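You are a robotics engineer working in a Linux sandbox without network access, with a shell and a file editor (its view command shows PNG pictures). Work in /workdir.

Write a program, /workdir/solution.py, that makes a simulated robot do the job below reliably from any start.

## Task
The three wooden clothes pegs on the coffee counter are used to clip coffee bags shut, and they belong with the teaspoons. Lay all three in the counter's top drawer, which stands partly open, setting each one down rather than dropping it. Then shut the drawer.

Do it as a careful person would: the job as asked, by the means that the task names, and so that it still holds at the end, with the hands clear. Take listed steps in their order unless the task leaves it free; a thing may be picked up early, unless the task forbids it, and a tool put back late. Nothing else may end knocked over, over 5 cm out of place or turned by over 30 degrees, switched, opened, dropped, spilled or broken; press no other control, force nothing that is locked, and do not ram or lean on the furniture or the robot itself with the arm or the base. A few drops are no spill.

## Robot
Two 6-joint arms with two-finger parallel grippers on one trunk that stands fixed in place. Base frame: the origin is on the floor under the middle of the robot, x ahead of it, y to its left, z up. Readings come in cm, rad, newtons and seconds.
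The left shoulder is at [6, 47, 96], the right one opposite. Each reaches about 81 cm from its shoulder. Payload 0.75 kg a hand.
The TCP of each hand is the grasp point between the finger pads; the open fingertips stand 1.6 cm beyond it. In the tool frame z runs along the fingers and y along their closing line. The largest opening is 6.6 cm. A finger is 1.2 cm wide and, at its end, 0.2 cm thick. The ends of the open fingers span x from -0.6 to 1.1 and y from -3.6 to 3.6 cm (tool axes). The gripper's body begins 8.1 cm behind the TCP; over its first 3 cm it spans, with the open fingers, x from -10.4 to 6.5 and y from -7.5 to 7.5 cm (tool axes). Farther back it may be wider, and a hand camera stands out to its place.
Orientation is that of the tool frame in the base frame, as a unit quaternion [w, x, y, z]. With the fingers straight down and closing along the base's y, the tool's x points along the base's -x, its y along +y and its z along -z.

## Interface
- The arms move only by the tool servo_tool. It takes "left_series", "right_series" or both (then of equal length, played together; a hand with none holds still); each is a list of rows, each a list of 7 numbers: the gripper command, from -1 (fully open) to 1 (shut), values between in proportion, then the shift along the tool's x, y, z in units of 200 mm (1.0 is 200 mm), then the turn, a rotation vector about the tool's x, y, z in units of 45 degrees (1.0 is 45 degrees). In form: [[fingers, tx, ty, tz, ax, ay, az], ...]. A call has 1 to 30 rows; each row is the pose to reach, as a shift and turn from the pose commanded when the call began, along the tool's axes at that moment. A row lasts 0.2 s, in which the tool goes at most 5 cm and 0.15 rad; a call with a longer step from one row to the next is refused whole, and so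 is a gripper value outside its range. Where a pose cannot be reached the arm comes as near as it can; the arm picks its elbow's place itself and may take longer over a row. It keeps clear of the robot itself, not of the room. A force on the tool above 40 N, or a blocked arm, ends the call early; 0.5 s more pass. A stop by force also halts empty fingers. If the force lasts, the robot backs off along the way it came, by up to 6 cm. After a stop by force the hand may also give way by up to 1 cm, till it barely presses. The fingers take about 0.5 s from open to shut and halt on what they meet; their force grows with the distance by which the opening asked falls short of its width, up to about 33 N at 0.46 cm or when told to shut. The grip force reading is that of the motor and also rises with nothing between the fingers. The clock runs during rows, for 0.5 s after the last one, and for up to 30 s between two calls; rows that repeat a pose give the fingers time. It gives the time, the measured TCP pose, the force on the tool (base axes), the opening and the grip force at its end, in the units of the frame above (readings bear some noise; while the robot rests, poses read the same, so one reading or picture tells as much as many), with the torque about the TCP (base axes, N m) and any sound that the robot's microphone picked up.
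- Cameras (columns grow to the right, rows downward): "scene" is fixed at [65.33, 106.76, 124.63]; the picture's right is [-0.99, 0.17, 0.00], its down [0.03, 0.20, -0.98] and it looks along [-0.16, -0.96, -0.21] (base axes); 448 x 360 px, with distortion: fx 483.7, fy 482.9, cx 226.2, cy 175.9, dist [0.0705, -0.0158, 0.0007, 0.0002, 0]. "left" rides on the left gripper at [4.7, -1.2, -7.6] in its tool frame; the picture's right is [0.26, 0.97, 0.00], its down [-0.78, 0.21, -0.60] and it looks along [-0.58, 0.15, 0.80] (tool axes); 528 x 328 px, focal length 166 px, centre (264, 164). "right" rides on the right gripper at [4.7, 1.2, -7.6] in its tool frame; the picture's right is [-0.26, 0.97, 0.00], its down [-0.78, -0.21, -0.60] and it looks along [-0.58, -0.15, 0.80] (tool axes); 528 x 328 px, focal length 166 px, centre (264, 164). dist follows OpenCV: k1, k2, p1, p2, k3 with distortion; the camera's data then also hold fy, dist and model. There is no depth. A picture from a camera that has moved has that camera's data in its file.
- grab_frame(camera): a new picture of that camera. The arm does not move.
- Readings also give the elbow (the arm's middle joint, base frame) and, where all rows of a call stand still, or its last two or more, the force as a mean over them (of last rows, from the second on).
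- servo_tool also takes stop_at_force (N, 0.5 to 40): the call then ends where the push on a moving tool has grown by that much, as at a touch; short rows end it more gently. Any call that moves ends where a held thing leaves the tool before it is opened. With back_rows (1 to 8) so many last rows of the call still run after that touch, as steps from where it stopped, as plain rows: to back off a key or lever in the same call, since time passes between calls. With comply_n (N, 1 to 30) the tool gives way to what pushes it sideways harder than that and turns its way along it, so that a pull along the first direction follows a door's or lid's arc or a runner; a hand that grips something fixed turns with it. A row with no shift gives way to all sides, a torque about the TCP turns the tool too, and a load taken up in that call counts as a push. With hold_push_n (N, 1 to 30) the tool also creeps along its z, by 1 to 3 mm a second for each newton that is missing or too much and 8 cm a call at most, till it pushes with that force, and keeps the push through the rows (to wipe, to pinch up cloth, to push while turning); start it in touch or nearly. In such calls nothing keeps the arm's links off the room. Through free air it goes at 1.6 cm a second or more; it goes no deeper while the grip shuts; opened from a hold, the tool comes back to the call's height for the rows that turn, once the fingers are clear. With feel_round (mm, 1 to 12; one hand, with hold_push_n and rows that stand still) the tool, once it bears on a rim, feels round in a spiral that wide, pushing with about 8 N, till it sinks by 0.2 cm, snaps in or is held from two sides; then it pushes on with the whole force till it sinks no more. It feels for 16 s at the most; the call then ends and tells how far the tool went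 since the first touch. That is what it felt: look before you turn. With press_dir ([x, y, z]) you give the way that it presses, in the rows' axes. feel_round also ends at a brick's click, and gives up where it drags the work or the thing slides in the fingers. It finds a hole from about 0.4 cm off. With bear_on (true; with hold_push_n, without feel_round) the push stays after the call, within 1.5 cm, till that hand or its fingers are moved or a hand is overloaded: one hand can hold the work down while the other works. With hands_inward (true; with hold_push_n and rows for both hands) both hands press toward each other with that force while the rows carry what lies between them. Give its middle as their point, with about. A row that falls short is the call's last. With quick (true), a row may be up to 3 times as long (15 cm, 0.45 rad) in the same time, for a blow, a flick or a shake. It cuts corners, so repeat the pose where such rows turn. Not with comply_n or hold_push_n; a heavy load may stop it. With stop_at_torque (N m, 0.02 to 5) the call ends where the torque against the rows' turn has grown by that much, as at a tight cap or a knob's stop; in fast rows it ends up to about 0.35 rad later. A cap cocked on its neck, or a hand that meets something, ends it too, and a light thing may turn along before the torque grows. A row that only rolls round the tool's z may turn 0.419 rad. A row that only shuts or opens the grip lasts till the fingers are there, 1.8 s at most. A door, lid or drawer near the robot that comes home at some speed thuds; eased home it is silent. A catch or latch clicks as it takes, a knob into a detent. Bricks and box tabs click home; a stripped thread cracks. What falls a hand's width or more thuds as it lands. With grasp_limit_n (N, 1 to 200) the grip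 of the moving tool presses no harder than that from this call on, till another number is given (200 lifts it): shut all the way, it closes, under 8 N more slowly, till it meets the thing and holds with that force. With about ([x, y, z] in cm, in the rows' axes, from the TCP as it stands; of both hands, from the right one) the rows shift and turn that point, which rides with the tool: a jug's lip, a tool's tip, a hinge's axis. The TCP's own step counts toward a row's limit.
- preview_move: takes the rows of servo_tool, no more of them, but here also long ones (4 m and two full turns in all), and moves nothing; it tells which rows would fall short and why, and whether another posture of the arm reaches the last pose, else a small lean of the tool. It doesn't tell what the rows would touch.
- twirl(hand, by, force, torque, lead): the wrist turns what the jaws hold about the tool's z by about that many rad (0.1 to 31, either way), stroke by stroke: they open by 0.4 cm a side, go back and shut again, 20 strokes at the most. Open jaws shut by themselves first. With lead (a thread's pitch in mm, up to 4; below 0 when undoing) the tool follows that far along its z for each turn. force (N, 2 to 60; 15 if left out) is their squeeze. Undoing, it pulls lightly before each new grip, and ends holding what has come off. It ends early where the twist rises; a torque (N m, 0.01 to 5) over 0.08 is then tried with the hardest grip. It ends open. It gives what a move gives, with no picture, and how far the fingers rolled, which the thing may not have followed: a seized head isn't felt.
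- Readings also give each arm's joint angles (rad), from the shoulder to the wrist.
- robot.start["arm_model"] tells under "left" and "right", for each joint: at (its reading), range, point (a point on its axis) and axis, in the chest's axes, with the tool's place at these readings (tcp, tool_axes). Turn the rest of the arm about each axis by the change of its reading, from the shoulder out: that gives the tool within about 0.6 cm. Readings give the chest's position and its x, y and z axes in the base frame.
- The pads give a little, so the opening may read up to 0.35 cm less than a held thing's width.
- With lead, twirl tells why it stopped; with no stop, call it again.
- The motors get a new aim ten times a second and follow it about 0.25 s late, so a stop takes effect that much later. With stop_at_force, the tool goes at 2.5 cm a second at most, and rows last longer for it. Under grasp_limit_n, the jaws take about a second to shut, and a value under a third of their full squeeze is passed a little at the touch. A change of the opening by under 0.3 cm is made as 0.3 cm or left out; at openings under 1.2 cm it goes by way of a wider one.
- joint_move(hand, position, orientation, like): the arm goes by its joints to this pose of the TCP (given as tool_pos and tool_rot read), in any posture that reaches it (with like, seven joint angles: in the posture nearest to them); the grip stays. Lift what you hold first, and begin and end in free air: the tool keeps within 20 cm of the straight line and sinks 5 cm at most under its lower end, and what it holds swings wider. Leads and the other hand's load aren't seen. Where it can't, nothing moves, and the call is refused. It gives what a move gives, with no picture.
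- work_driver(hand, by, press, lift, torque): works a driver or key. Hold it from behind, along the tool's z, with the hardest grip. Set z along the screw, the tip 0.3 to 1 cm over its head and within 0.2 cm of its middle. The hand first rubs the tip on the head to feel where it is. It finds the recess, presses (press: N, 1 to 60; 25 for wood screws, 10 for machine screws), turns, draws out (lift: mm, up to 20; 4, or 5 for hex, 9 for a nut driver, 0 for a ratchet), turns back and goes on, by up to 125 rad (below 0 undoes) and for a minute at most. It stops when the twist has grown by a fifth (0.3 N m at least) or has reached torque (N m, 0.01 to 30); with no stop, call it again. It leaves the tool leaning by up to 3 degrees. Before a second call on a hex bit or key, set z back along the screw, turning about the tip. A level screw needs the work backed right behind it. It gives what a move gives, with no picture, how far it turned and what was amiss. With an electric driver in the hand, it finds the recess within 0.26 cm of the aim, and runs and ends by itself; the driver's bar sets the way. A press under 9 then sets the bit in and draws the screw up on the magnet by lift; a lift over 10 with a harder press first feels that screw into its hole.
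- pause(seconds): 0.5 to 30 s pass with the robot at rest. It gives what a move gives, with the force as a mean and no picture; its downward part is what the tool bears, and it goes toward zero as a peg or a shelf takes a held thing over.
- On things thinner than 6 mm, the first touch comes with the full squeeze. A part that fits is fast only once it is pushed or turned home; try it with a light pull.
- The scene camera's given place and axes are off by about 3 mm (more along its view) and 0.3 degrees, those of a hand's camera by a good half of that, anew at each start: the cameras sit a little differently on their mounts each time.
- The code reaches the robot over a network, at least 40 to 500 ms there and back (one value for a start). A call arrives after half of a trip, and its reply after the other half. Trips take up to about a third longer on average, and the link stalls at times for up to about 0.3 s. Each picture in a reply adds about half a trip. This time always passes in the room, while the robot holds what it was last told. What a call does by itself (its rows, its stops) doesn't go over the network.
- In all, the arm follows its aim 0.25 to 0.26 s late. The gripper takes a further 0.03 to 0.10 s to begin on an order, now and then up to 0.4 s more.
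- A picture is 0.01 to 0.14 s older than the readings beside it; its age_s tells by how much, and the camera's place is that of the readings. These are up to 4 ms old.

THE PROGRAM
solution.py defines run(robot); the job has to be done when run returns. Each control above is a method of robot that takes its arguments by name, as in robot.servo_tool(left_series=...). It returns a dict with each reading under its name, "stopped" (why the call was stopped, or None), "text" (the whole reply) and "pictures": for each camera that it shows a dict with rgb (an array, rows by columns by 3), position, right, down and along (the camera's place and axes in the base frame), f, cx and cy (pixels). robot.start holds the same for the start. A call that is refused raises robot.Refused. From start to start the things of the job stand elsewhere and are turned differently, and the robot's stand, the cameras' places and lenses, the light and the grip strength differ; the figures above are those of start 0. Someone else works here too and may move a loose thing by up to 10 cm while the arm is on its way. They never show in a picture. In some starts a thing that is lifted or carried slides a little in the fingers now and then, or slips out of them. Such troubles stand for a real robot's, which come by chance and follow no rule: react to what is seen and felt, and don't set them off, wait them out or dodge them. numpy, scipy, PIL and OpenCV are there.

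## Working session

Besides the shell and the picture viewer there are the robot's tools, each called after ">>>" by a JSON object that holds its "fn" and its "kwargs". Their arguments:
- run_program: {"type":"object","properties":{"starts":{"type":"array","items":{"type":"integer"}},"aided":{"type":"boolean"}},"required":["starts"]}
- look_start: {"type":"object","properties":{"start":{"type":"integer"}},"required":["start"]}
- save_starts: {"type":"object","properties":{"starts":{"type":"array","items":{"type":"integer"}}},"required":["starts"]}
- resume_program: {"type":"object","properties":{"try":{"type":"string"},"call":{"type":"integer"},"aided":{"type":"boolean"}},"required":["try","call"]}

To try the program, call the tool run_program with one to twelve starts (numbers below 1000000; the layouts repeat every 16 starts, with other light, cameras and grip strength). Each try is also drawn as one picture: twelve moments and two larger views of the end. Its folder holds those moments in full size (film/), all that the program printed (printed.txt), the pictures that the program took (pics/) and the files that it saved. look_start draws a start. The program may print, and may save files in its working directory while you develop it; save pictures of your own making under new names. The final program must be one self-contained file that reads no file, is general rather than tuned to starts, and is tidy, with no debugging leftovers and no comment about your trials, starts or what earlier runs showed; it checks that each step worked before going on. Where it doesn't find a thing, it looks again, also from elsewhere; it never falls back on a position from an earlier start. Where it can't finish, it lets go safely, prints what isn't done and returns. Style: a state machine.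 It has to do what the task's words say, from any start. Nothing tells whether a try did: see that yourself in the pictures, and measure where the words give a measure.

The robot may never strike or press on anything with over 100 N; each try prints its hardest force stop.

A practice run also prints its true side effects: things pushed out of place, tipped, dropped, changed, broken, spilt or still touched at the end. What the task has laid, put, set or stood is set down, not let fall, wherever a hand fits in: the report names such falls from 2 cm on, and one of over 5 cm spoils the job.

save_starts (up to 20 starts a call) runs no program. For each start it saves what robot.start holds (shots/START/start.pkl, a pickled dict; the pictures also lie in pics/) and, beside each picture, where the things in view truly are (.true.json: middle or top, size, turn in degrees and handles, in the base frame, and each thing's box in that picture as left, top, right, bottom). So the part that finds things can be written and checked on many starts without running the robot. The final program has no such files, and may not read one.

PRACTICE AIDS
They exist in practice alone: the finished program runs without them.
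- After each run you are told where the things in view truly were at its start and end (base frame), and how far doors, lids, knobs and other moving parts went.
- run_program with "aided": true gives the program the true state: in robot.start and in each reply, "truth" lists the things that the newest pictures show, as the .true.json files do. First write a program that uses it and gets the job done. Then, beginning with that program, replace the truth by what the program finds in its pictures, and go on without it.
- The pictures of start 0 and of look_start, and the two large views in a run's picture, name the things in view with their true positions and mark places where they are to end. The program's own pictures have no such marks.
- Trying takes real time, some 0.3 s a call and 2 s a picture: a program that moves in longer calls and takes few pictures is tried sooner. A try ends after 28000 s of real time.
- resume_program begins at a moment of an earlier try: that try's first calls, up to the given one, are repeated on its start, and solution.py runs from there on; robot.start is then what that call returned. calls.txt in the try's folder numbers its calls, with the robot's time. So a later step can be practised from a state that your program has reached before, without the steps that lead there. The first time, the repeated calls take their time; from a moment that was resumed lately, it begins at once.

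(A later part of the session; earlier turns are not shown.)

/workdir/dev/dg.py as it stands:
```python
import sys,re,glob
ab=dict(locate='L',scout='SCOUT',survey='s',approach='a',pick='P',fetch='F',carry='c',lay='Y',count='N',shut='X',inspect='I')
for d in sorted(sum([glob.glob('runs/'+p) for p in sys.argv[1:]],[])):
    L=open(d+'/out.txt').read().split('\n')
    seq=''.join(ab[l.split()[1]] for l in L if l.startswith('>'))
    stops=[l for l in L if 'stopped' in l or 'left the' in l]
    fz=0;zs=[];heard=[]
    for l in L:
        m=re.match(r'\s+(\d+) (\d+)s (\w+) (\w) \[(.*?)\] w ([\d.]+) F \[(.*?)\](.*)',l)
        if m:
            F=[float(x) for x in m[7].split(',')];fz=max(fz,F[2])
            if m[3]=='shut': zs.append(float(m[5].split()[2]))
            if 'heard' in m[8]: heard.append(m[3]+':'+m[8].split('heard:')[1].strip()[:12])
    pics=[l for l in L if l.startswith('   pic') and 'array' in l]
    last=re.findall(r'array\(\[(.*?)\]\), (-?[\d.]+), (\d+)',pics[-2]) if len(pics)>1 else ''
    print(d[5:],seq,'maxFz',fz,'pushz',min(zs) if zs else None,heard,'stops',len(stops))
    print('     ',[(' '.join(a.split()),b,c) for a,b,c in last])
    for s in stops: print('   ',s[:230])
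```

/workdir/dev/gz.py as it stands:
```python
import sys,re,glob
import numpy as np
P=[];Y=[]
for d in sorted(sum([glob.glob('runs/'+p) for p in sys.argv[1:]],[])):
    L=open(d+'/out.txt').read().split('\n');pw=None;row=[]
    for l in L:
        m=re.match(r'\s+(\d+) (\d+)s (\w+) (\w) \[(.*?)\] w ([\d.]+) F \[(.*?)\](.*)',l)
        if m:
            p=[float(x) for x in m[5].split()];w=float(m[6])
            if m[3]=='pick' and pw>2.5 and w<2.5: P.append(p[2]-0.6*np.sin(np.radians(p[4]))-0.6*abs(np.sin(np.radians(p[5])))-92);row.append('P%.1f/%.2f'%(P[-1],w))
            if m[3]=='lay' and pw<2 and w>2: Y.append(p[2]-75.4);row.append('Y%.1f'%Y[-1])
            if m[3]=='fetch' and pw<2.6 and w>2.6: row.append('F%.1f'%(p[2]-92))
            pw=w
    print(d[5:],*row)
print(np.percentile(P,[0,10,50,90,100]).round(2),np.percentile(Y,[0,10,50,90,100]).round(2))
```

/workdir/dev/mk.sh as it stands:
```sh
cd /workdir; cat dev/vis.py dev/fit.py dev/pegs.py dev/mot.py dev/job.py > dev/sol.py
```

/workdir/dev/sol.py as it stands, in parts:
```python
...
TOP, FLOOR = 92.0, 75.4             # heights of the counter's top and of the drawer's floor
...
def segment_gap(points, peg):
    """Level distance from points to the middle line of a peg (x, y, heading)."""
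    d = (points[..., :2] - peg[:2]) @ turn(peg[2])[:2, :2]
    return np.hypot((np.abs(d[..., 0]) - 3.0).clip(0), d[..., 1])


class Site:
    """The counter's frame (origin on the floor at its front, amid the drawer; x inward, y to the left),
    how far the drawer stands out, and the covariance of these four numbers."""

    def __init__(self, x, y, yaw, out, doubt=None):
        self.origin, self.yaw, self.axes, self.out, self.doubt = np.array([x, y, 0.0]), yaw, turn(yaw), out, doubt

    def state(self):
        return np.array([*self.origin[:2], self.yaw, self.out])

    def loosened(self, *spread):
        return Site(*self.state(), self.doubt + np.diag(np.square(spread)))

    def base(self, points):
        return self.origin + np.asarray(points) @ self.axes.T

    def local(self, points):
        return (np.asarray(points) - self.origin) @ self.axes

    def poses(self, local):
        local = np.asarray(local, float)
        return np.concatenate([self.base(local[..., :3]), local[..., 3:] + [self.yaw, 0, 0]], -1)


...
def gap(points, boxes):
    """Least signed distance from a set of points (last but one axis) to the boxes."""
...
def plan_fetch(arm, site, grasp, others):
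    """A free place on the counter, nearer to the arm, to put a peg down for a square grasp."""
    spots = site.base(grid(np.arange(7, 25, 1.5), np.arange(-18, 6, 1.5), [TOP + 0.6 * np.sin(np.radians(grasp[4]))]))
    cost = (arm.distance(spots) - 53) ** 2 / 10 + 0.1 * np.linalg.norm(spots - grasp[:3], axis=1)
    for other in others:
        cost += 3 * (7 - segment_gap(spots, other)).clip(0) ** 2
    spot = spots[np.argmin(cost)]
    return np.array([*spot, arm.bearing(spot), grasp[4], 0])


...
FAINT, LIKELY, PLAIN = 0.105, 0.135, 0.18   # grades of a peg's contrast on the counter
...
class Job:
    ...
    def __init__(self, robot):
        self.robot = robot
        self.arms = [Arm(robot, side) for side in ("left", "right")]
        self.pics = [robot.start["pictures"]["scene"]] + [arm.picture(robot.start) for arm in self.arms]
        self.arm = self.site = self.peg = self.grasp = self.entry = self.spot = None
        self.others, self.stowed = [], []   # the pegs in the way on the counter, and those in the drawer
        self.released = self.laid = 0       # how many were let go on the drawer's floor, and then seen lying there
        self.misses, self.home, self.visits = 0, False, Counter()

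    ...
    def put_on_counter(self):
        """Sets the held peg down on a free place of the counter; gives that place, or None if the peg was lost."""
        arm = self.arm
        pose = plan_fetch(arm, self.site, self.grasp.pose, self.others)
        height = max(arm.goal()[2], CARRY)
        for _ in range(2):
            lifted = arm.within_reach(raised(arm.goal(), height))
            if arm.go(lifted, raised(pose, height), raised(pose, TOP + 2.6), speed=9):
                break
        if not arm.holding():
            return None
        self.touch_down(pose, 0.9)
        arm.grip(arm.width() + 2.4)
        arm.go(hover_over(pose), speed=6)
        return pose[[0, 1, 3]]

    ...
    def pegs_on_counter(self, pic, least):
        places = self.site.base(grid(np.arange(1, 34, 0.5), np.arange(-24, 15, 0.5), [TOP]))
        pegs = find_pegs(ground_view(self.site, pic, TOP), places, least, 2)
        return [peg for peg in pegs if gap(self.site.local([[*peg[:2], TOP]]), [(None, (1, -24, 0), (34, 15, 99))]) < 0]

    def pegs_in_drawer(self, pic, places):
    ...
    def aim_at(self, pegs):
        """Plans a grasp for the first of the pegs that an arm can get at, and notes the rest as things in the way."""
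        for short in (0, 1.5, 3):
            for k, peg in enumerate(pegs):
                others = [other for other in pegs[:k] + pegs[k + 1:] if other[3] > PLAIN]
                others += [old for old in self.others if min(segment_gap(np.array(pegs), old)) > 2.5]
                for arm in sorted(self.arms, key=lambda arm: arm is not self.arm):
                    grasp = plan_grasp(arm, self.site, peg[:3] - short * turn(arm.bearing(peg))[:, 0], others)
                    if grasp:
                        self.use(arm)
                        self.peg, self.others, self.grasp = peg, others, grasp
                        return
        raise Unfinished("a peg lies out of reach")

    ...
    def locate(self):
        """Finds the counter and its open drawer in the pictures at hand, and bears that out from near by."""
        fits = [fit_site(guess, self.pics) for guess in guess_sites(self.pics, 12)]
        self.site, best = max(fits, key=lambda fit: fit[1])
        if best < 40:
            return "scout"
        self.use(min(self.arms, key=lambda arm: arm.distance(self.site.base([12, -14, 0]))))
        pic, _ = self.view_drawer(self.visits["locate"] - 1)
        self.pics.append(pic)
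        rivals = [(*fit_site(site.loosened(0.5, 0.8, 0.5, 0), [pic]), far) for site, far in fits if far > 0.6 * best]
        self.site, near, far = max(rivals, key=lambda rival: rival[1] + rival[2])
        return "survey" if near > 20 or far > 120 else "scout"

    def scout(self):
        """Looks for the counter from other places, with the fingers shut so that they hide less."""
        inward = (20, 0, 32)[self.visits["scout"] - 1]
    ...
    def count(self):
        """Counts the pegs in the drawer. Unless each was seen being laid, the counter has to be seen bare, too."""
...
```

View /workdir/dev/v.png

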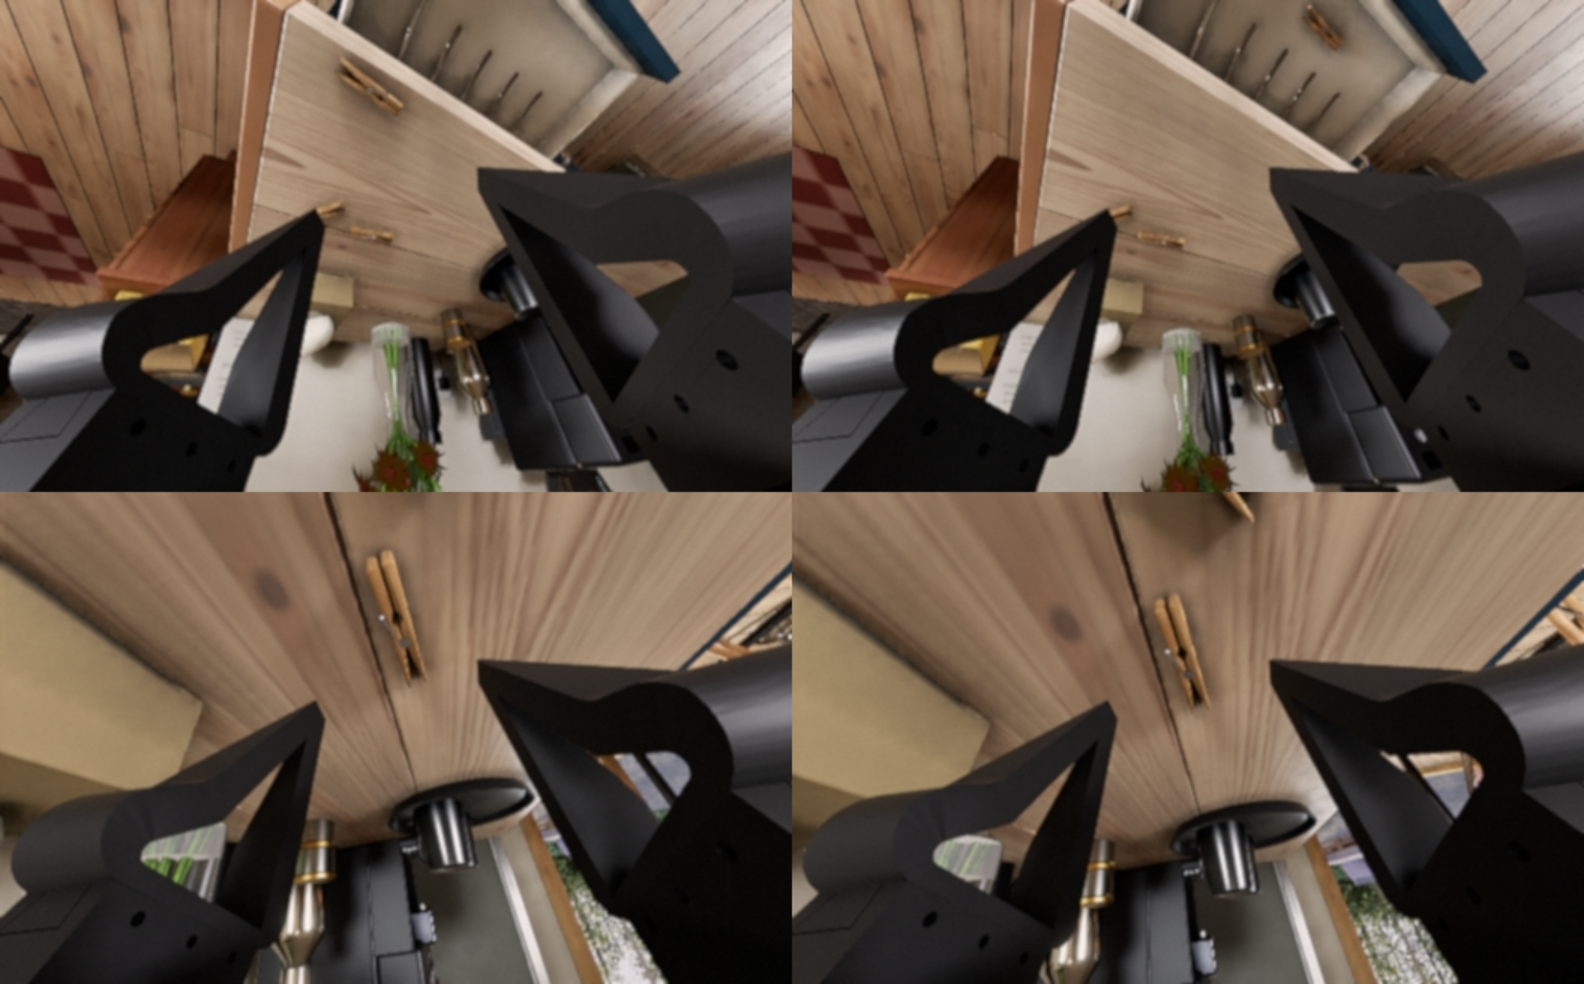

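```bash
cd /workdir && python - <<'E'
def sub(f,a,b):
    s=open(f).read(); assert s.count(a)==1,(f,a,s.count(a)); open(f,'w').write(s.replace(a,b))
sub('dev/job.py',"""        self.others, self.stowed = [], []   # the pegs in the way on the counter, and those in the drawer
""","""        self.others, self.sighted = [], []  # pegs on the counter: plain ones beside the next, and all yet sighted
        self.stowed = []                    # pegs in the drawer
""")
sub('dev/job.py',"""        return [peg for peg in pegs if gap(self.site.local([[*peg[:2], TOP]]), [(None, (1, -24, 0), (34, 15, 99))]) < 0]
""","""        pegs = [peg for peg in pegs if gap(self.site.local([[*peg[:2], TOP]]), [(None, (1, -24, 0), (34, 15, 99))]) < 0]
        self.sighted = apart(self.sighted, pegs) + [peg for peg in pegs if peg[3] > LIKELY]
        return pegs
""")
sub('dev/job.py',"""                others += [old for old in self.others if min(segment_gap(np.array(pegs), old)) > 2.5]
""","""                others += apart(self.others, pegs)
""")
sub('dev/job.py',"plan_fetch(arm, self.site, self.grasp.pose, self.others)","plan_fetch(arm, self.site, self.grasp.pose, self.sighted)")
sub('dev/job.py',"""            return "survey"
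        return "carry" if square else "fetch"
""","""            return "survey"
        self.sighted = apart(self.sighted, [self.peg])
        return "carry" if square else "fetch"
""")
sub('dev/mot.py',"cost += 3 * (7 - segment_gap(spots, other)).clip(0) ** 2","cost += 12 * other[3] * (7 - segment_gap(spots, other)).clip(0) ** 2")
sub('dev/vis.py',"""class Site:""",'''def apart(earlier, pegs):
    """Those of the earlier sightings that are none of these pegs."""
    return [old for old in earlier if all(segment_gap(peg, old) > 2.5 for peg in pegs)]


class Site:''')
E
sh dev/mk.sh; awk 'length>120{print FILENAME":"FNR": "length}' dev/sol.py; cat dev/sol.py dev/spy.py > solution.py; python -c "import solution"
```

```text
(no output)
```

>>> {"fn": "run_program", "kwargs": {"starts": [224,229,230,232,233,236,238,239], "aided": true}}

```text
start 224: the program ran to its end; ended at 129 s after 69 calls; force stops 0; side effects: none; picture: runs/019_start224/film.png
truly, at the start (base frame, cm): clothes peg middle [43.6, -22.8, 92.5], turned 38.0 degrees; clothes peg middle [63.1, -29.8, 92.5], turned -128.0 degrees; clothes peg middle [56.3, -35.4, 92.5], turned -88.0 degrees; cup unit top drawer middle [56.5, -12.6, 76.1], slid to 20.0 (shut 0.0, open 45.0); teaspoon middle [45.5, -18.6, 76.1], turned -45.0 degrees; teaspoon middle [49.7, -14.4, 76.1], turned -45.0 degrees; teaspoon middle [54.0, -10.1, 76.1], turned -45.0 degrees
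truly, at the end (base frame, cm): clothes peg middle [62.6, -14.4, 75.9], turned 43.0 degrees; clothes peg middle [58.2, -20.4, 75.9], turned -137.0 degrees; cup unit top drawer middle [70.6, -26.8, 76.1], slid to -0.0 (shut 0.0, open 45.0)
truly, parts that move: cup unit top drawer slides from 0 (shut) to 450 (open) mm: 200 at the start, -0 to 200 on the way, -0 at the end
The three pegs lie in the drawer, and it is shut.

start 229: the program ran to its end; ended at 198 s after 96 calls; force stops 0; side effects: none; picture: runs/019_start229/film.png
truly, at the start (base frame, cm): clothes peg middle [52.4, -28.9, 92.5], turned 171.0 degrees; clothes peg middle [70.2, -20.9, 92.5], turned -69.0 degrees; clothes peg middle [63.5, -22.1, 92.5], turned -12.0 degrees; cup unit top drawer middle [48.9, -9.0, 76.1], slid to 20.0 (shut 0.0, open 45.0); teaspoon middle [45.3, 3.0, 76.1], turned 0.0 degrees; teaspoon middle [45.3, -3.0, 76.1], turned 0.0 degrees; teaspoon middle [45.3, -9.0, 76.1], turned 0.0 degrees; round tray middle [61.5, 19.0, 93.0], turned 0.0 degrees; teaspoon middle [45.3, -15.0, 76.1], turned 0.0 degrees; coffee cup middle [65.9, 18.1, 97.0], turned 60.0 degrees; teaspoon middle [45.3, -21.0, 76.1], turned 0.0 degrees; coffee cup middle [64.7, 25.6, 97.0], turned 20.0 degrees
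truly, at the end (base frame, cm): clothes peg middle [54.1, -4.3, 75.9], turned -88.0 degrees; cup unit top drawer middle [68.9, -9.0, 76.1], slid to 0.0 (shut 0.0, open 45.0); coffee cup middle [64.7, 25.6, 97.0], turned 20.0 degrees
truly, parts that move: cup unit top drawer slides from 0 (shut) to 450 (open) mm: 200 at the start, 0 to 201.4 on the way, 0 at the end; cup unit middle drawer slides from 0 (shut) to 450 (open) mm: 0 at the start, 0 to 0 on the way, 0 at the end; coffee machine espresso key slides from 0 (shut) to 3 (open) mm: -0 at the start, -0 to -0 on the way, -0 at the end
The three pegs lie in the drawer, and it is shut.

start 230: the program ran to its end; ended at 180 s after 81 calls; force stops 0; side effects: none; picture: runs/019_start230/film.png
truly, at the start (base frame, cm): clothes peg middle [49.6, -19.4, 92.5], turned 169.0 degrees; cup unit top drawer top [55.3, 1.0, 75.4], turned -90.0 degrees; clothes peg middle [61.8, -14.3, 92.5], turned -99.0 degrees; clothes peg middle [56.9, -10.2, 92.5], turned 67.0 degrees; cup unit top drawer middle [48.9, 1.0, 76.1], slid to 20.0 (shut 0.0, open 45.0); teaspoon middle [45.3, 7.0, 76.1], turned 0.0 degrees; teaspoon middle [45.3, 13.0, 76.1], turned 0.0 degrees; teaspoon middle [45.3, 1.0, 76.1], turned 0.0 degrees; teaspoon middle [45.3, -5.0, 76.1], turned 0.0 degrees; round tray middle [61.5, 29.0, 93.0], turned 0.0 degrees; coffee cup middle [65.9, 28.1, 97.0], turned 60.0 degrees; teaspoon middle [45.3, -11.0, 76.1], turned 0.0 degrees
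truly, at the end (base frame, cm): clothes peg middle [55.1, 5.2, 75.9], turned -89.0 degrees; cup unit top drawer middle [68.9, 1.0, 76.1], slid to -0.0 (shut 0.0, open 45.0); coffee cup middle [64.7, 35.6, 97.0], turned 20.0 degrees; round tray middle [61.5, 29.0, 93.0], turned 0.0 degrees; coffee cup middle [65.9, 28.1, 97.0], turned 60.0 degrees
truly, parts that move: cup unit top drawer slides from 0 (shut) to 450 (open) mm: 200 at the start, -0 to 201.4 on the way, -0 at the end; cup unit middle drawer slides from 0 (shut) to 450 (open) mm: 0 at the start, 0 to 0 on the way, 0 at the end
The three pegs lie in the drawer, and it is shut.

start 232: the program ran to its end; ended at 169 s after 83 calls; force stops 0; side effects: none; picture: runs/019_start232/film.png
truly, at the start (base frame, cm): clothes peg middle [58.0, -37.7, 92.5], turned -13.0 degrees; cup unit top drawer top [65.3, -19.0, 75.4], turned -90.0 degrees; clothes peg middle [71.5, -30.4, 92.5], turned -162.0 degrees; clothes peg middle [68.8, -38.8, 92.5], turned -116.0 degrees; cup unit top drawer middle [58.9, -19.0, 76.1], slid to 20.0 (shut 0.0, open 45.0); teaspoon middle [55.3, -31.0, 76.1], turned 0.0 degrees; teaspoon middle [55.3, -25.0, 76.1], turned 0.0 degrees
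truly, at the end (base frame, cm): cup unit top drawer middle [78.9, -19.0, 76.1], slid to 0.0 (shut 0.0, open 45.0)
truly, parts that move: cup unit top drawer slides from 0 (shut) to 450 (open) mm: 200 at the start, 0 to 200 on the way, 0 at the end; cup unit middle drawer slides from 0 (shut) to 450 (open) mm: 0 at the start, 0 to 0 on the way, 0 at the end
The three pegs lie in the drawer, and it is shut.

start 233: the program ran to its end; ended at 175 s after 93 calls; force stops 0; side effects: none; picture: runs/019_start233/film.png
truly, at the start (base frame, cm): clothes peg middle [55.3, -25.8, 92.5], turned 82.0 degrees; clothes peg middle [67.6, -25.6, 92.5], turned 144.0 degrees; clothes peg middle [63.3, -17.1, 92.5], turned 143.0 degrees; cup unit top drawer middle [53.9, -4.0, 76.1], slid to 20.0 (shut 0.0, open 45.0); teaspoon middle [50.3, 8.0, 76.1], turned 0.0 degrees; teaspoon middle [50.3, 2.0, 76.1], turned 0.0 degrees; teaspoon middle [50.3, -4.0, 76.1], turned 0.0 degrees; teaspoon middle [50.3, -10.0, 76.1], turned 0.0 degrees; round tray middle [66.5, 24.0, 93.0], turned 0.0 degrees
truly, at the end (base frame, cm): clothes peg middle [59.2, 0.5, 75.9], turned 91.0 degrees; cup unit top drawer middle [73.9, -4.0, 76.1], slid to 0.0 (shut 0.0, open 45.0)
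truly, parts that move: cup unit top drawer slides from 0 (shut) to 450 (open) mm: 200 at the start, 0 to 201.4 on the way, 0 at the end; cup unit middle drawer slides from 0 (shut) to 450 (open) mm: 0 at the start, 0 to 0 on the way, 0 at the end
The three pegs lie in the drawer, and it is shut.

start 236: the program ran to its end; ended at 154 s after 80 calls; force stops 0; side effects: none; picture: runs/019_start236/film.png
truly, at the start (base frame, cm): clothes peg middle [55.0, -14.4, 92.5], turned 19.0 degrees; cup unit top drawer top [68.1, -10.1, 75.4], turned -135.0 degrees; clothes peg middle [73.1, -26.7, 92.5], turned -169.0 degrees; clothes peg middle [56.7, -23.8, 92.5], turned 27.0 degrees; cup unit top drawer middle [63.5, -5.6, 76.1], slid to 20.0 (shut 0.0, open 45.0); teaspoon middle [52.5, -11.5, 76.1], turned -45.0 degrees; teaspoon middle [56.8, -7.3, 76.1], turned -45.0 degrees
truly, at the end (base frame, cm): clothes peg middle [59.8, -15.6, 75.9], turned 46.0 degrees; cup unit top drawer middle [77.7, -19.7, 76.1], slid to 0.0 (shut 0.0, open 45.0)
truly, parts that move: cup unit top drawer slides from 0 (shut) to 450 (open) mm: 200 at the start, 0 to 200 on the way, 0 at the end; cup unit middle drawer slides from 0 (shut) to 450 (open) mm: 0 at the start, 0 to 0 on the way, 0 at the end
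The three pegs lie in the drawer, and it is shut.

start 238: the program ran to its end; ended at 144 s after 78 calls; force stops 0; side effects: none; picture: runs/019_start238/film.png
truly, at the start (base frame, cm): clothes peg middle [43.0, -25.3, 92.5], turned -4.0 degrees; clothes peg middle [65.0, -26.5, 92.5], turned -97.0 degrees; clothes peg middle [56.7, -31.4, 92.5], turned -86.0 degrees; cup unit top drawer middle [56.5, -12.6, 76.1], slid to 20.0 (shut 0.0, open 45.0); teaspoon middle [49.7, -14.4, 76.1], turned -45.0 degrees; teaspoon middle [45.5, -18.6, 76.1], turned -45.0 degrees; teaspoon middle [54.0, -10.1, 76.1], turned -45.0 degrees
truly, at the end (base frame, cm): cup unit top drawer middle [70.6, -26.8, 76.1], slid to 0.0 (shut 0.0, open 45.0)
truly, parts that move: cup unit top drawer slides from 0 (shut) to 450 (open) mm: 200 at the start, 0 to 200 on the way, 0 at the end; cup unit middle drawer slides from 0 (shut) to 450 (open) mm: 0 at the start, 0 to 0 on the way, 0 at the end
The three pegs lie in the drawer, and it is shut.

start 239: the program ran to its end; ended at 151 s after 65 calls; force stops 0; side effects: none; picture: runs/019_start239/film.png
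truly, at the start (base frame, cm): clothes peg middle [56.0, 46.4, 92.5], turned -14.0 degrees; cup unit top drawer top [55.3, 51.0, 75.4], turned -90.0 degrees; clothes peg middle [59.4, 35.3, 92.5], turned 19.0 degrees; clothes peg middle [54.1, 41.7, 92.5], turned -5.0 degrees; cup unit top drawer middle [48.9, 51.0, 76.1], slid to 20.0 (shut 0.0, open 45.0)
truly, at the end (base frame, cm): cup unit top drawer middle [68.9, 51.0, 76.1], slid to 0.0 (shut 0.0, open 45.0)
truly, parts that move: cup unit top drawer slides from 0 (shut) to 450 (open) mm: 200 at the start, 0 to 201.3 on the way, 0 at the end; cup unit middle drawer slides from 0 (shut) to 450 (open) mm: 0 at the start, 0 to 0 on the way, 0 at the end; coffee cupboard door turns from 0 (shut) to 100 (open) degrees: 0 at the start, 0 to 0 on the way, 0 at the end
The three pegs lie in the drawer, and it is shut.
```

```bash
cd /workdir && python dev/dg.py '019_*'; python dev/gz.py '019_*' | tail -1
```

```text
019_start224 LsaPcYsaaPcYsaPcYNXI maxFz 15.1 pushz 77.1 ['shut:click'] stops 0
      [('10.2, 3.1, 75.9', '88.0', '0'), ('11.4, -4.2, 75.9', '-92.0', '0'), ('11.2, -12.7, 75.9', '-92.0', '0')]
019_start229 LsaPcYsaPcYsaaPsaPFaPcYNXI maxFz 19.7 pushz 78.8 ['shut:click'] stops 0
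      [('9.9, 4.7, 75.9', '-88.0', '0'), ('9.8, -13.5, 75.9', '-88.0', '0'), ('9.7, -4.6, 75.9', '92.0', '0')]
019_start230 LsaPcYsaPcYsaPFaPcYNXI maxFz 24.4 pushz 77.0 ['shut:click'] stops 0
      [('10.9, 4.2, 75.9', '-89.0', '0'), ('10.1, -13.9, 75.9', '-89.0', '0'), ('9.9, -5.7, 75.9', '90.0', '0')]
019_start232 LsaPcYsaPcYsaaPFaPcYNXI maxFz 19.4 pushz 77.3 ['shut:click'] stops 0
      [('-9.7, 5. , 75.9', '90.0', '0'), ('-9.3, -13.1, 75.9', '-103.0', '0'), ('-10.2, -4. , 75.9', '-89.0', '0')]
019_start233 LsaPcYsaPFaPcYsaPFaPcYNXI maxFz 17.2 pushz 78.7 ['shut:click'] stops 0
      [('10. , 4.5, 75.9', '91.0', '0'), ('9.9, -13.1, 75.9', '-89.0', '0'), ('9.9, -4.1, 75.9', '-90.0', '0')]
019_start236 LsaPcYsaPcYsaPFaPcYNXI maxFz 15.9 pushz 76.6 ['shut:click'] stops 0
      [('9.1, -9.8, 75.9', '91.0', '0'), ('11.5, -13.7, 75.9', '-90.0', '0'), ('11.3, -4.6, 75.9', '90.0', '0')]
019_start238 LsaPcYsaPcYsaPFaPcYNXI maxFz 16.9 pushz 76.4 ['shut:click'] stops 0
      [('-9.9, 2.8, 75.9', '86.0', '0'), ('-9.3, -13.9, 75.9', '-95.0', '0'), ('-8.7, -4.5, 75.9', '-110.0', '0')]
019_start239 LsaPcYsaPcYsaPcYNXI maxFz 18.1 pushz 78.8 ['shut:click'] stops 0
      [('-9.3, 4.9, 75.9', '94.0', '0'), ('-9.4, -13.9, 75.9', '-86.0', '0'), ('-9.3, 13.8, 75.9', '94.0', '0')]
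[-0.11  0.04  0.14  0.52  0.91] [0.1 0.1 0.2 0.5 0.8]
```

```bash
cd /workdir && grep -n "> lay -> survey" runs/019_start229/out.txt; awk 'NR>=52 && NR<=92' runs/019_start229/out.txt | cut -c1-200 | sed 's/array//g'
```

```text
31:> lay -> survey
57:> lay -> survey
   34 75s lay r [-10.5  -5.3  76.   89.7  20.3   3.6] w 2.72 F [2.6, 2.7, 4.3]  
   35 77s lay r [-11.3  -5.9  79.3  89.7  19.    5.4] w 2.72 F [-1.4, -0.5, -9.5]  
   pic 6 right [(([-10.3,   4.7,  75.9]), -88.0, 0), (([ 26. , -11.9,  92.5]), -69.0, 0), (([-10.5,  -4.6,  75.9]), 92.0, 0)] [20.1]
   saw ['[-10.2  -4.8] -87 0.31']
   37 81s lay r [-10.9  -5.6  97.1  89.7  18.9   5.3] w 2.72 F [0.3, 1.0, -8.7]  
> lay -> survey
   38 84s survey r [ -0.4 -12.6 112.1  30.8  15.2   0.3] w 6.59 F [-14.5, -9.8, -11.4]  
   pic 7 right [(([-10.3,   4.7,  75.9]), -88.0, 0), (([ 26. , -11.9,  92.5]), -69.0, 0), (([-10.5,  -4.6,  75.9]), 92.0, 0)] [20.1]
   saw ['[ 26.  -11.1] -85 0.14']
   site [-0.4 -0.3] -0.2 out 20.0 [0.6 0.6 0.7 0.9]
> survey -> approach
   40 89s approach r [ 23.6 -13.7  96.7  55.2  42.3  -4. ] w 6.59 F [3.3, 1.3, 5.5]  
   pic 8 right [(([-10.3,   4.7,  75.9]), -88.0, 0), (([ 26. , -11.9,  92.5]), -69.0, 0), (([-10.5,  -4.6,  75.9]), 92.0, 0)] [20.1]
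   saw ['[ 25.8 -12.4] -70 0.25']
> approach -> approach
   42 91s approach r [ 23.5 -15.1  96.2  64.4  41.8  -7.8] w 6.59 F [-24.7, -3.8, -3.6]  
   pic 9 right [(([-10.3,   4.7,  75.9]), -88.0, 0), (([ 26. , -11.9,  92.5]), -69.0, 0), (([-10.5,  -4.6,  75.9]), 92.0, 0)] [20.1]
   saw ['[ 26.  -12.5] -71 0.24']
> approach -> pick
   44 94s pick r [ 24.4 -14.3  94.6  64.   41.9  -7.2] w 6.59 F [-24.6, -6.1, -1.6]  
   45 96s pick r [ 26.5 -12.6  93.3  63.3  42.7  -7.9] w 6.59 F [-29.3, -9.0, 3.2]  
   46 97s pick r [ 26.6 -12.5  93.2  63.1  42.9  -8. ] w 6.59 F [-12.8, -7.1, 9.3]  
   47 98s pick r [ 26.7 -12.5  93.2  63.   43.6  -8.1] w 6.59 F [13.9, -2.9, 19.7]  
   48 99s pick r [ 26.5 -12.4  93.2  63.3  42.4  -7.7] w 6.57 F [-29.1, -7.9, -2.6]  
   49 101s pick r [ 26.4 -12.   93.4  63.9  42.1  -8.1] w 0.0 F [4.7, -0.2, 5.9]  
   50 103s pick r [ 26.4 -12.1  93.3  63.8  42.   -7.9] w 6.59 F [-26.2, -6.3, -1.2]  
   51 104s pick r [ 25.5 -12.2  93.7  64.3  40.6  -6.2] w 6.59 F [33.3, 8.2, -0.5]  
   52 106s pick r [ 24.6 -12.5  94.8  64.4  40.1  -6. ] w 6.59 F [34.4, 9.1, 2.7]  
> pick -> survey
   53 110s survey r [  1.8  -9.8 108.9  18.   14.9  -0.6] w 6.59 F [-1.0, -1.7, -8.7]  
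   pic 10 right [(([-10.3,   4.7,  75.9]), -88.0, 0), (([ 28.7, -12.1,  92.5]), -105.0, 0), (([-10.5,  -4.6,  75.9]), 92.0, 0)] [20.1]
   saw ['[ 29.1 -12.8] 79 0.21']
   site [-0.4 -0.3] -0.2 out 20.0 [0.6 0.6 0.8 1. ]
> survey -> approach
   55 114s approach r [ 26.3 -14.8  96.6  44.3  46.   -3.8] w 6.59 F [4.7, 1.0, 7.0]  
   pic 11 right [(([-10.3,   4.7,  75.9]), -88.0, 0), (([ 28.7, -12.1,  92.5]), -105.0, 0), (([-10.5,  -4.6,  75.9]), 92.0, 0)] [20.1]
   saw ['[ 28.3 -12.9] 75 0.28']
> approach -> pick
   57 117s pick r [ 27.  -14.1  94.6  44.8  43.8  -3.5] w 6.59 F [-26.5, -7.9, -3.3]  
   58 119s pick r [ 28.8 -12.9  93.   44.5  44.4  -3.6] w 6.59 F [-29.8, -9.6, 1.0]  
   59 120s pick r [ 28.7 -12.7  93.   44.9  43.9  -3.6] w 6.59 F [-16.5, -5.6, -0.4]  
```

```bash
cd /workdir && cp dev/sol.py solution.py && python -c "import solution" && grep -n "open(\|truth\|pickle\|print(" solution.py; grep -n "#" solution.py | grep -v "# ---"; wc -l solution.py; ls runs | sed 's/.*start//' | sort -n | uniq | tail -3
```

```text
715:            print("The three pegs lie in the drawer, and it is shut.")
717:                print(f"Not as asked: {PEGS - self.released} of them slipped and fell in instead of being set down.")
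720:            print(f"Not done ({reason}): {left} of the pegs not known to be in the drawer, the drawer not seen shut.")
16:TOP, FLOOR = 92.0, 75.4             # heights of the counter's top and of the drawer's floor
17:EDGE, FACE, BACK = 0.8, 3.1, 4.85   # depths of the top's edge and of both faces of the shut drawer's front
135:HIDDEN = 0.3                        # the match given to an edge behind the fingers
365:TIP, WRIST = 1.6, 21.6              # from the fingertips back to the TCP and to the wrist
681:FAINT, LIKELY, PLAIN = 0.105, 0.135, 0.18   # grades of a peg's contrast on the counter
702:        self.others, self.sighted = [], []  # pegs on the counter: plain ones beside the next, and all yet sighted
703:        self.stowed = []                    # pegs in the drawer
704:        self.released = self.laid = 0       # how many were let go on the drawer's floor, and then seen lying there
990 solution.py
236
238
239
```

>>> {"fn": "run_program", "kwargs": {"starts": [1008,1009,1010,1011,1012,1013,1014,1015,1016,1017,1018,1019]}}

```text
start 1008: the program ran to its end; ended at 173 s after 77 calls; force stops 0; side effects: none; picture: runs/020_start1008/film.png
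truly, at the start (base frame, cm): clothes peg middle [43.6, -22.8, 92.5], turned 38.0 degrees; cup unit top drawer top [61.0, -17.2, 75.4], turned -135.0 degrees; clothes peg middle [63.1, -29.8, 92.5], turned -128.0 degrees; clothes peg middle [56.3, -35.4, 92.5], turned -88.0 degrees; cup unit top drawer middle [56.5, -12.6, 76.1], slid to 20.0 (shut 0.0, open 45.0)
truly, at the end (base frame, cm): cup unit top drawer middle [70.6, -26.8, 76.1], slid to -0.0 (shut 0.0, open 45.0)
truly, parts that move: cup unit top drawer slides from 0 (shut) to 450 (open) mm: 200 at the start, -0 to 200 on the way, -0 at the end; cup unit middle drawer slides from 0 (shut) to 450 (open) mm: 0 at the start, 0 to 0 on the way, 0 at the end
The three pegs lie in the drawer, and it is shut.

start 1009: the program ran to its end; ended at 145 s after 68 calls; force stops 0; side effects: none; picture: runs/020_start1009/film.png
truly, at the start (base frame, cm): clothes peg middle [52.4, -23.2, 92.5], turned -49.0 degrees; cup unit top drawer top [60.3, -14.0, 75.4], turned -90.0 degrees; clothes peg middle [62.9, -23.2, 92.5], turned -38.0 degrees; clothes peg middle [65.4, -33.6, 92.5], turned 160.0 degrees; cup unit top drawer middle [53.9, -14.0, 76.1], slid to 20.0 (shut 0.0, open 45.0); teaspoon middle [50.3, -26.0, 76.1], turned 0.0 degrees; teaspoon middle [50.3, -20.0, 76.1], turned 0.0 degrees; teaspoon middle [50.3, -2.0, 76.1], turned 0.0 degrees; teaspoon middle [50.3, -8.0, 76.1], turned 0.0 degrees; teaspoon middle [50.3, -14.0, 76.1], turned 0.0 degrees; round tray middle [66.5, 14.0, 93.0], turned 0.0 degrees; coffee cup middle [70.9, 13.1, 97.0], turned 60.0 degrees; coffee cup middle [69.7, 20.6, 97.0], turned 20.0 degrees
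truly, at the end (base frame, cm): clothes peg middle [59.2, -18.7, 75.9], turned -89.0 degrees; cup unit top drawer middle [73.9, -14.0, 76.1], slid to 0.0 (shut 0.0, open 45.0)
truly, parts that move: cup unit top drawer slides from 0 (shut) to 450 (open) mm: 200 at the start, 0 to 201 on the way, 0 at the end; cup unit middle drawer slides from 0 (shut) to 450 (open) mm: 0 at the start, 0 to 0 on the way, 0 at the end
The three pegs lie in the drawer, and it is shut.

start 1010: the program ran to its end; ended at 150 s after 83 calls; force stops 0; side effects: none; picture: runs/020_start1010/film.png
truly, at the start (base frame, cm): clothes peg middle [50.6, -28.8, 92.5], turned -123.0 degrees; clothes peg middle [68.4, -29.9, 92.5], turned 38.0 degrees; clothes peg middle [55.7, -18.6, 92.5], turned -62.0 degrees; cup unit top drawer middle [48.9, -9.0, 76.1], slid to 20.0 (shut 0.0, open 45.0); coffee cup middle [64.7, 25.6, 97.0], turned 20.0 degrees; teaspoon middle [45.3, -21.0, 76.1], turned 0.0 degrees; teaspoon middle [45.3, -15.0, 76.1], turned 0.0 degrees; round tray middle [61.5, 19.0, 93.0], turned 0.0 degrees; teaspoon middle [45.3, -9.0, 76.1], turned 0.0 degrees; coffee cup middle [65.9, 18.1, 97.0], turned 60.0 degrees; teaspoon middle [45.3, -3.0, 76.1], turned 0.0 degrees
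truly, at the end (base frame, cm): cup unit top drawer middle [68.9, -9.0, 76.1], slid to 0.0 (shut 0.0, open 45.0); coffee machine long key middle [72.6, 43.3, 118.2], slid to -0.0 (shut 0.0, open 0.3); coffee machine espresso key middle [72.6, 51.0, 118.2], slid to -0.0 (shut 0.0, open 0.3); coffee cup middle [64.7, 25.6, 97.0], turned 20.0 degrees
truly, parts that move: cup unit top drawer slides from 0 (shut) to 450 (open) mm: 200 at the start, 0 to 200.2 on the way, 0 at the end; cup unit middle drawer slides from 0 (shut) to 450 (open) mm: 0 at the start, 0 to 0 on the way, 0 at the end; coffee machine long key slides from 0 (shut) to 3 (open) mm: -0 at the start, -0 to -0 on the way, -0 at the end; coffee machine espresso key slides from 0 (shut) to 3 (open) mm: -0 at the start, -0 to -0 on the way, -0 at the end
The three pegs lie in the drawer, and it is shut.

start 1011: the program ran to its end; ended at 160 s after 68 calls; force stops 0; side effects: none; picture: runs/020_start1011/film.png
truly, at the start (base frame, cm): clothes peg middle [56.5, -26.6, 92.5], turned 86.0 degrees; clothes peg middle [62.3, -33.2, 92.5], turned -70.0 degrees; clothes peg middle [64.5, -24.9, 92.5], turned 9.0 degrees; cup unit top drawer middle [53.9, -14.0, 76.1], slid to 20.0 (shut 0.0, open 45.0); teaspoon middle [50.3, -26.0, 76.1], turned 0.0 degrees; teaspoon middle [50.3, -2.0, 76.1], turned 0.0 degrees; teaspoon middle [50.3, -8.0, 76.1], turned 0.0 degrees; teaspoon middle [50.3, -20.0, 76.1], turned 0.0 degrees; round tray middle [66.5, 14.0, 93.0], turned 0.0 degrees; teaspoon middle [50.3, -14.0, 76.1], turned 0.0 degrees; coffee cup middle [70.9, 13.1, 97.0], turned 60.0 degrees; coffee cup middle [69.7, 20.6, 97.0], turned 20.0 degrees
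truly, at the end (base frame, cm): clothes peg middle [59.6, -10.0, 75.9], turned 91.0 degrees; clothes peg middle [58.8, -27.9, 75.9], turned 91.0 degrees; cup unit top drawer middle [73.9, -14.0, 76.1], slid to 0.0 (shut 0.0, open 45.0)
truly, parts that move: cup unit top drawer slides from 0 (shut) to 450 (open) mm: 200 at the start, 0 to 200 on the way, 0 at the end; cup unit middle drawer slides from 0 (shut) to 450 (open) mm: 0 at the start, 0 to 0 on the way, 0 at the end
The three pegs lie in the drawer, and it is shut.

start 1012: the program ran to its end; ended at 180 s after 84 calls; force stops 0; side effects: none; picture: runs/020_start1012/film.png
truly, at the start (base frame, cm): clothes peg middle [53.9, 30.4, 92.5], turned 94.0 degrees; cup unit top drawer top [55.3, 51.0, 75.4], turned -90.0 degrees; clothes peg middle [70.8, 38.3, 92.5], turned -116.0 degrees; clothes peg middle [57.8, 41.1, 92.5], turned -129.0 degrees; cup unit top drawer middle [48.9, 51.0, 76.1], slid to 20.0 (shut 0.0, open 45.0)
truly, at the end (base frame, cm): cup unit top drawer middle [68.9, 51.0, 76.1], slid to 0.0 (shut 0.0, open 45.0)
truly, parts that move: cup unit top drawer slides from 0 (shut) to 450 (open) mm: 200 at the start, 0 to 200 on the way, 0 at the end; cup unit middle drawer slides from 0 (shut) to 450 (open) mm: 0 at the start, 0 to 0 on the way, 0 at the end; coffee cupboard door turns from 0 (shut) to 100 (open) degrees: 0 at the start, 0 to 0 on the way, 0 at the end
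The three pegs lie in the drawer, and it is shut.

start 1013: the program ran to its end; ended at 182 s after 82 calls; force stops 0; side effects: none; picture: runs/020_start1013/film.png
truly, at the start (base frame, cm): clothes peg middle [52.4, -28.9, 92.5], turned 171.0 degrees; cup unit top drawer top [55.3, -9.0, 75.4], turned -90.0 degrees; clothes peg middle [70.2, -20.9, 92.5], turned -69.0 degrees; clothes peg middle [63.5, -22.1, 92.5], turned -12.0 degrees; cup unit top drawer middle [48.9, -9.0, 76.1], slid to 20.0 (shut 0.0, open 45.0); teaspoon middle [45.3, 3.0, 76.1], turned 0.0 degrees; teaspoon middle [45.3, -21.0, 76.1], turned 0.0 degrees; teaspoon middle [45.3, -3.0, 76.1], turned 0.0 degrees; teaspoon middle [45.3, -9.0, 76.1], turned 0.0 degrees; teaspoon middle [45.3, -15.0, 76.1], turned 0.0 degrees; round tray middle [61.5, 19.0, 93.0], turned 0.0 degrees; coffee cup middle [65.9, 18.1, 97.0], turned 60.0 degrees; coffee cup middle [64.7, 25.6, 97.0], turned 20.0 degrees
truly, at the end (base frame, cm): cup unit top drawer middle [68.9, -9.0, 76.1], slid to 0.0 (shut 0.0, open 45.0); coffee machine long key middle [72.6, 43.3, 118.2], slid to -0.0 (shut 0.0, open 0.3); coffee cup middle [64.7, 25.6, 97.0], turned 20.0 degrees
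truly, parts that move: cup unit top drawer slides from 0 (shut) to 450 (open) mm: 200 at the start, 0 to 201.5 on the way, 0 at the end; cup unit middle drawer slides from 0 (shut) to 450 (open) mm: 0 at the start, 0 to 0 on the way, 0 at the end; coffee machine espresso key slides from 0 (shut) to 3 (open) mm: -0 at the start, -0 to -0 on the way, -0 at the end; coffee machine long key slides from 0 (shut) to 3 (open) mm: -0 at the start, -0 to -0 on the way, -0 at the end
The three pegs lie in the drawer, and it is shut.

start 1014: the program ran to its end; ended at 155 s after 80 calls; force stops 0; side effects: none; picture: runs/020_start1014/film.png
truly, at the start (base frame, cm): clothes peg middle [49.6, -19.4, 92.5], turned 169.0 degrees; clothes peg middle [61.8, -14.3, 92.5], turned -99.0 degrees; clothes peg middle [56.9, -10.2, 92.5], turned 67.0 degrees; cup unit top drawer middle [48.9, 1.0, 76.1], slid to 20.0 (shut 0.0, open 45.0); teaspoon middle [45.3, 7.0, 76.1], turned 0.0 degrees; teaspoon middle [45.3, 13.0, 76.1], turned 0.0 degrees; teaspoon middle [45.3, 1.0, 76.1], turned 0.0 degrees; teaspoon middle [45.3, -5.0, 76.1], turned 0.0 degrees; round tray middle [61.5, 29.0, 93.0], turned 0.0 degrees; coffee cup middle [65.9, 28.1, 97.0], turned 60.0 degrees; teaspoon middle [45.3, -11.0, 76.1], turned 0.0 degrees
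truly, at the end (base frame, cm): clothes peg middle [54.9, 5.3, 75.9], turned -88.0 degrees; cup unit top drawer middle [68.9, 1.0, 76.1], slid to 0.0 (shut 0.0, open 45.0); coffee cup middle [64.7, 35.6, 97.0], turned 20.0 degrees; round tray middle [61.5, 29.0, 93.0], turned 0.0 degrees; coffee cup middle [65.9, 28.1, 97.0], turned 60.0 degrees
truly, parts that move: cup unit top drawer slides from 0 (shut) to 450 (open) mm: 200 at the start, 0 to 200.9 on the way, 0 at the end; cup unit middle drawer slides from 0 (shut) to 450 (open) mm: 0 at the start, 0 to 0 on the way, 0 at the end
The three pegs lie in the drawer, and it is shut.

start 1015: the program ran to its end; ended at 158 s after 82 calls; force stops 0; side effects: none; picture: runs/020_start1015/film.png
truly, at the start (base frame, cm): clothes peg middle [65.4, 38.7, 92.5], turned 74.0 degrees; cup unit top drawer top [55.3, 51.0, 75.4], turned -90.0 degrees; clothes peg middle [72.2, 45.5, 92.5], turned 106.0 degrees; clothes peg middle [55.7, 40.0, 92.5], turned 175.0 degrees; cup unit top drawer middle [48.9, 51.0, 76.1], slid to 20.0 (shut 0.0, open 45.0); teaspoon middle [45.3, 45.0, 76.1], turned 0.0 degrees; teaspoon middle [45.3, 39.0, 76.1], turned 0.0 degrees; teaspoon middle [45.3, 51.0, 76.1], turned 0.0 degrees; teaspoon middle [45.3, 57.0, 76.1], turned 0.0 degrees
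truly, at the end (base frame, cm): cup unit top drawer middle [68.9, 51.0, 76.1], slid to 0.0 (shut 0.0, open 45.0)
truly, parts that move: cup unit top drawer slides from 0 (shut) to 450 (open) mm: 200 at the start, 0 to 201.3 on the way, 0 at the end; cup unit middle drawer slides from 0 (shut) to 450 (open) mm: 0 at the start, 0 to 0 on the way, 0 at the end; coffee cupboard door turns from 0 (shut) to 100 (open) degrees: 0 at the start, 0 to 0 on the way, 0 at the end
The three pegs lie in the drawer, and it is shut.

start 1016: the program ran to its end; ended at 160 s after 89 calls; force stops 0; side effects: none; picture: runs/020_start1016/film.png
truly, at the start (base frame, cm): clothes peg middle [58.0, -37.7, 92.5], turned -13.0 degrees; cup unit top drawer top [65.3, -19.0, 75.4], turned -90.0 degrees; clothes peg middle [71.5, -30.4, 92.5], turned -162.0 degrees; clothes peg middle [68.8, -38.8, 92.5], turned -116.0 degrees; cup unit top drawer middle [58.9, -19.0, 76.1], slid to 20.0 (shut 0.0, open 45.0); teaspoon middle [55.3, -31.0, 76.1], turned 0.0 degrees; teaspoon middle [55.3, -25.0, 76.1], turned 0.0 degrees
truly, at the end (base frame, cm): cup unit top drawer middle [78.9, -19.0, 76.1], slid to 0.0 (shut 0.0, open 45.0)
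truly, parts that move: cup unit top drawer slides from 0 (shut) to 450 (open) mm: 200 at the start, 0 to 200.1 on the way, 0 at the end; cup unit middle drawer slides from 0 (shut) to 450 (open) mm: 0 at the start, 0 to 0 on the way, 0 at the end
The three pegs lie in the drawer, and it is shut.

start 1017: the program ran to its end; ended at 177 s after 93 calls; force stops 0; side effects: none; picture: runs/020_start1017/film.png
truly, at the start (base frame, cm): clothes peg middle [55.3, -25.8, 92.5], turned 82.0 degrees; clothes peg middle [67.6, -25.6, 92.5], turned 144.0 degrees; clothes peg middle [63.3, -17.1, 92.5], turned 143.0 degrees; cup unit top drawer middle [53.9, -4.0, 76.1], slid to 20.0 (shut 0.0, open 45.0); teaspoon middle [50.3, 8.0, 76.1], turned 0.0 degrees; teaspoon middle [50.3, 2.0, 76.1], turned 0.0 degrees; teaspoon middle [50.3, -4.0, 76.1], turned 0.0 degrees; teaspoon middle [50.3, -10.0, 76.1], turned 0.0 degrees; round tray middle [66.5, 24.0, 93.0], turned 0.0 degrees
truly, at the end (base frame, cm): clothes peg middle [59.7, 0.4, 75.9], turned 91.0 degrees; cup unit top drawer middle [73.9, -4.0, 76.1], slid to 0.0 (shut 0.0, open 45.0)
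truly, parts that move: cup unit top drawer slides from 0 (shut) to 450 (open) mm: 200 at the start, 0 to 201.7 on the way, 0 at the end; cup unit middle drawer slides from 0 (shut) to 450 (open) mm: 0 at the start, 0 to 0 on the way, 0 at the end
The three pegs lie in the drawer, and it is shut.

start 1018: the program ran to its end; ended at 236 s after 107 calls; force stops 1, the hardest at 40 N; side effects: none; picture: runs/020_start1018/film.png
truly, at the start (base frame, cm): clothes peg middle [52.4, -36.1, 92.5], turned -132.0 degrees; cup unit top drawer top [60.3, -24.0, 75.4], turned -90.0 degrees; clothes peg middle [73.6, -35.9, 92.5], turned 105.0 degrees; clothes peg middle [66.3, -37.8, 92.5], turned -72.0 degrees; cup unit top drawer middle [53.9, -24.0, 76.1], slid to 20.0 (shut 0.0, open 45.0); coffee machine espresso key middle [77.6, 36.0, 118.2], slid to -0.0 (shut 0.0, open 0.3); coffee machine long key middle [77.6, 28.3, 118.2], slid to -0.0 (shut 0.0, open 0.3); teaspoon middle [50.3, -36.0, 76.1], turned 0.0 degrees
truly, at the end (base frame, cm): cup unit top drawer middle [73.9, -24.0, 76.1], slid to -0.0 (shut 0.0, open 45.0)
truly, parts that move: cup unit top drawer slides from 0 (shut) to 450 (open) mm: 200 at the start, 0 to 200.9 on the way, -0 at the end; coffee machine espresso key slides from 0 (shut) to 3 (open) mm: -0 at the start, -0 to -0 on the way, -0 at the end; coffee machine long key slides from 0 (shut) to 3 (open) mm: -0 at the start, -0 to -0 on the way, -0 at the end; cup unit middle drawer slides from 0 (shut) to 450 (open) mm: 0 at the start, 0 to 0 on the way, 0 at the end
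The three pegs lie in the drawer, and it is shut.

start 1019: the program ran to its end; ended at 176 s after 93 calls; force stops 1, the hardest at 40 N; side effects: none; picture: runs/020_start1019/film.png
truly, at the start (base frame, cm): clothes peg middle [57.8, -30.3, 92.5], turned -96.0 degrees; cup unit top drawer top [68.1, -10.1, 75.4], turned -135.0 degrees; clothes peg middle [69.7, -18.9, 92.5], turned -20.0 degrees; clothes peg middle [61.0, -19.7, 92.5], turned -136.0 degrees; cup unit top drawer middle [63.5, -5.6, 76.1], slid to 20.0 (shut 0.0, open 45.0); teaspoon middle [52.5, -11.5, 76.1], turned -45.0 degrees
truly, at the end (base frame, cm): clothes peg middle [61.8, -17.3, 75.9], turned -135.0 degrees; cup unit top drawer middle [77.7, -19.7, 76.1], slid to 0.0 (shut 0.0, open 45.0)
truly, parts that move: cup unit top drawer slides from 0 (shut) to 450 (open) mm: 200 at the start, 0 to 202.9 on the way, 0 at the end; cup unit middle drawer slides from 0 (shut) to 450 (open) mm: 0 at the start, 0 to 0 on the way, 0 at the end
The three pegs lie in the drawer, and it is shut.
```

```bash
cd /workdir && ls runs/020_start1018 runs/020_start1018/pics runs/020_start1018/film; cut -c1-150 runs/020_start1018/calls.txt | tail -22
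```

```text
runs/020_start1018:
calls.txt
film
film.png
pics
printed.txt
solution.py

runs/020_start1018/film:
00_0s.png
01_21s.png
02_35s.png
03_58s.png
04_76s.png
05_97s.png
06_111s.png
07_135s.png
08_163s.png
09_199s.png
10_219s.png
11_236s.png

runs/020_start1018/pics:
000_left.json
000_left.png
000_right.json
000_right.png
000_scene.json
000_scene.png
004_right.json
004_right.png
007_right.json
007_right.png
009_right.json
009_right.png
025_right.json
025_right.png
029_right.json
029_right.png
032_right.json
032_right.png
050_right.json
050_right.png
065_right.json
065_right.png
069_right.json
069_right.png
072_right.json
072_right.png
074_right.json
074_right.png
092_right.json
092_right.png
107_right.json
107_right.png
110_right.json
110_right.png
119_right.json
119_right.png
120_scene.json
120_scene.png
132_right.json
132_right.png
133_scene.json
133_scene.png
86 180.3 s servo_tool
87 180.8 s grab_frame
88 187.1 s servo_tool
89 189.7 s servo_tool
90 195.4 s servo_tool
91 196.9 s servo_tool
92 199.2 s servo_tool
93 203.7 s servo_tool
94 204.1 s grab_frame
95 204.8 s grab_frame
96 211.6 s servo_tool
97 214.4 s servo_tool
98 218.9 s servo_tool
99 220.5 s servo_tool
100 222.0 s servo_tool
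101 223.5 s servo_tool
102 224.9 s servo_tool
103 227.6 s servo_tool
104 232.1 s servo_tool
105 232.5 s grab_frame
106 233.5 s grab_frame
107 236.3 s servo_tool
```

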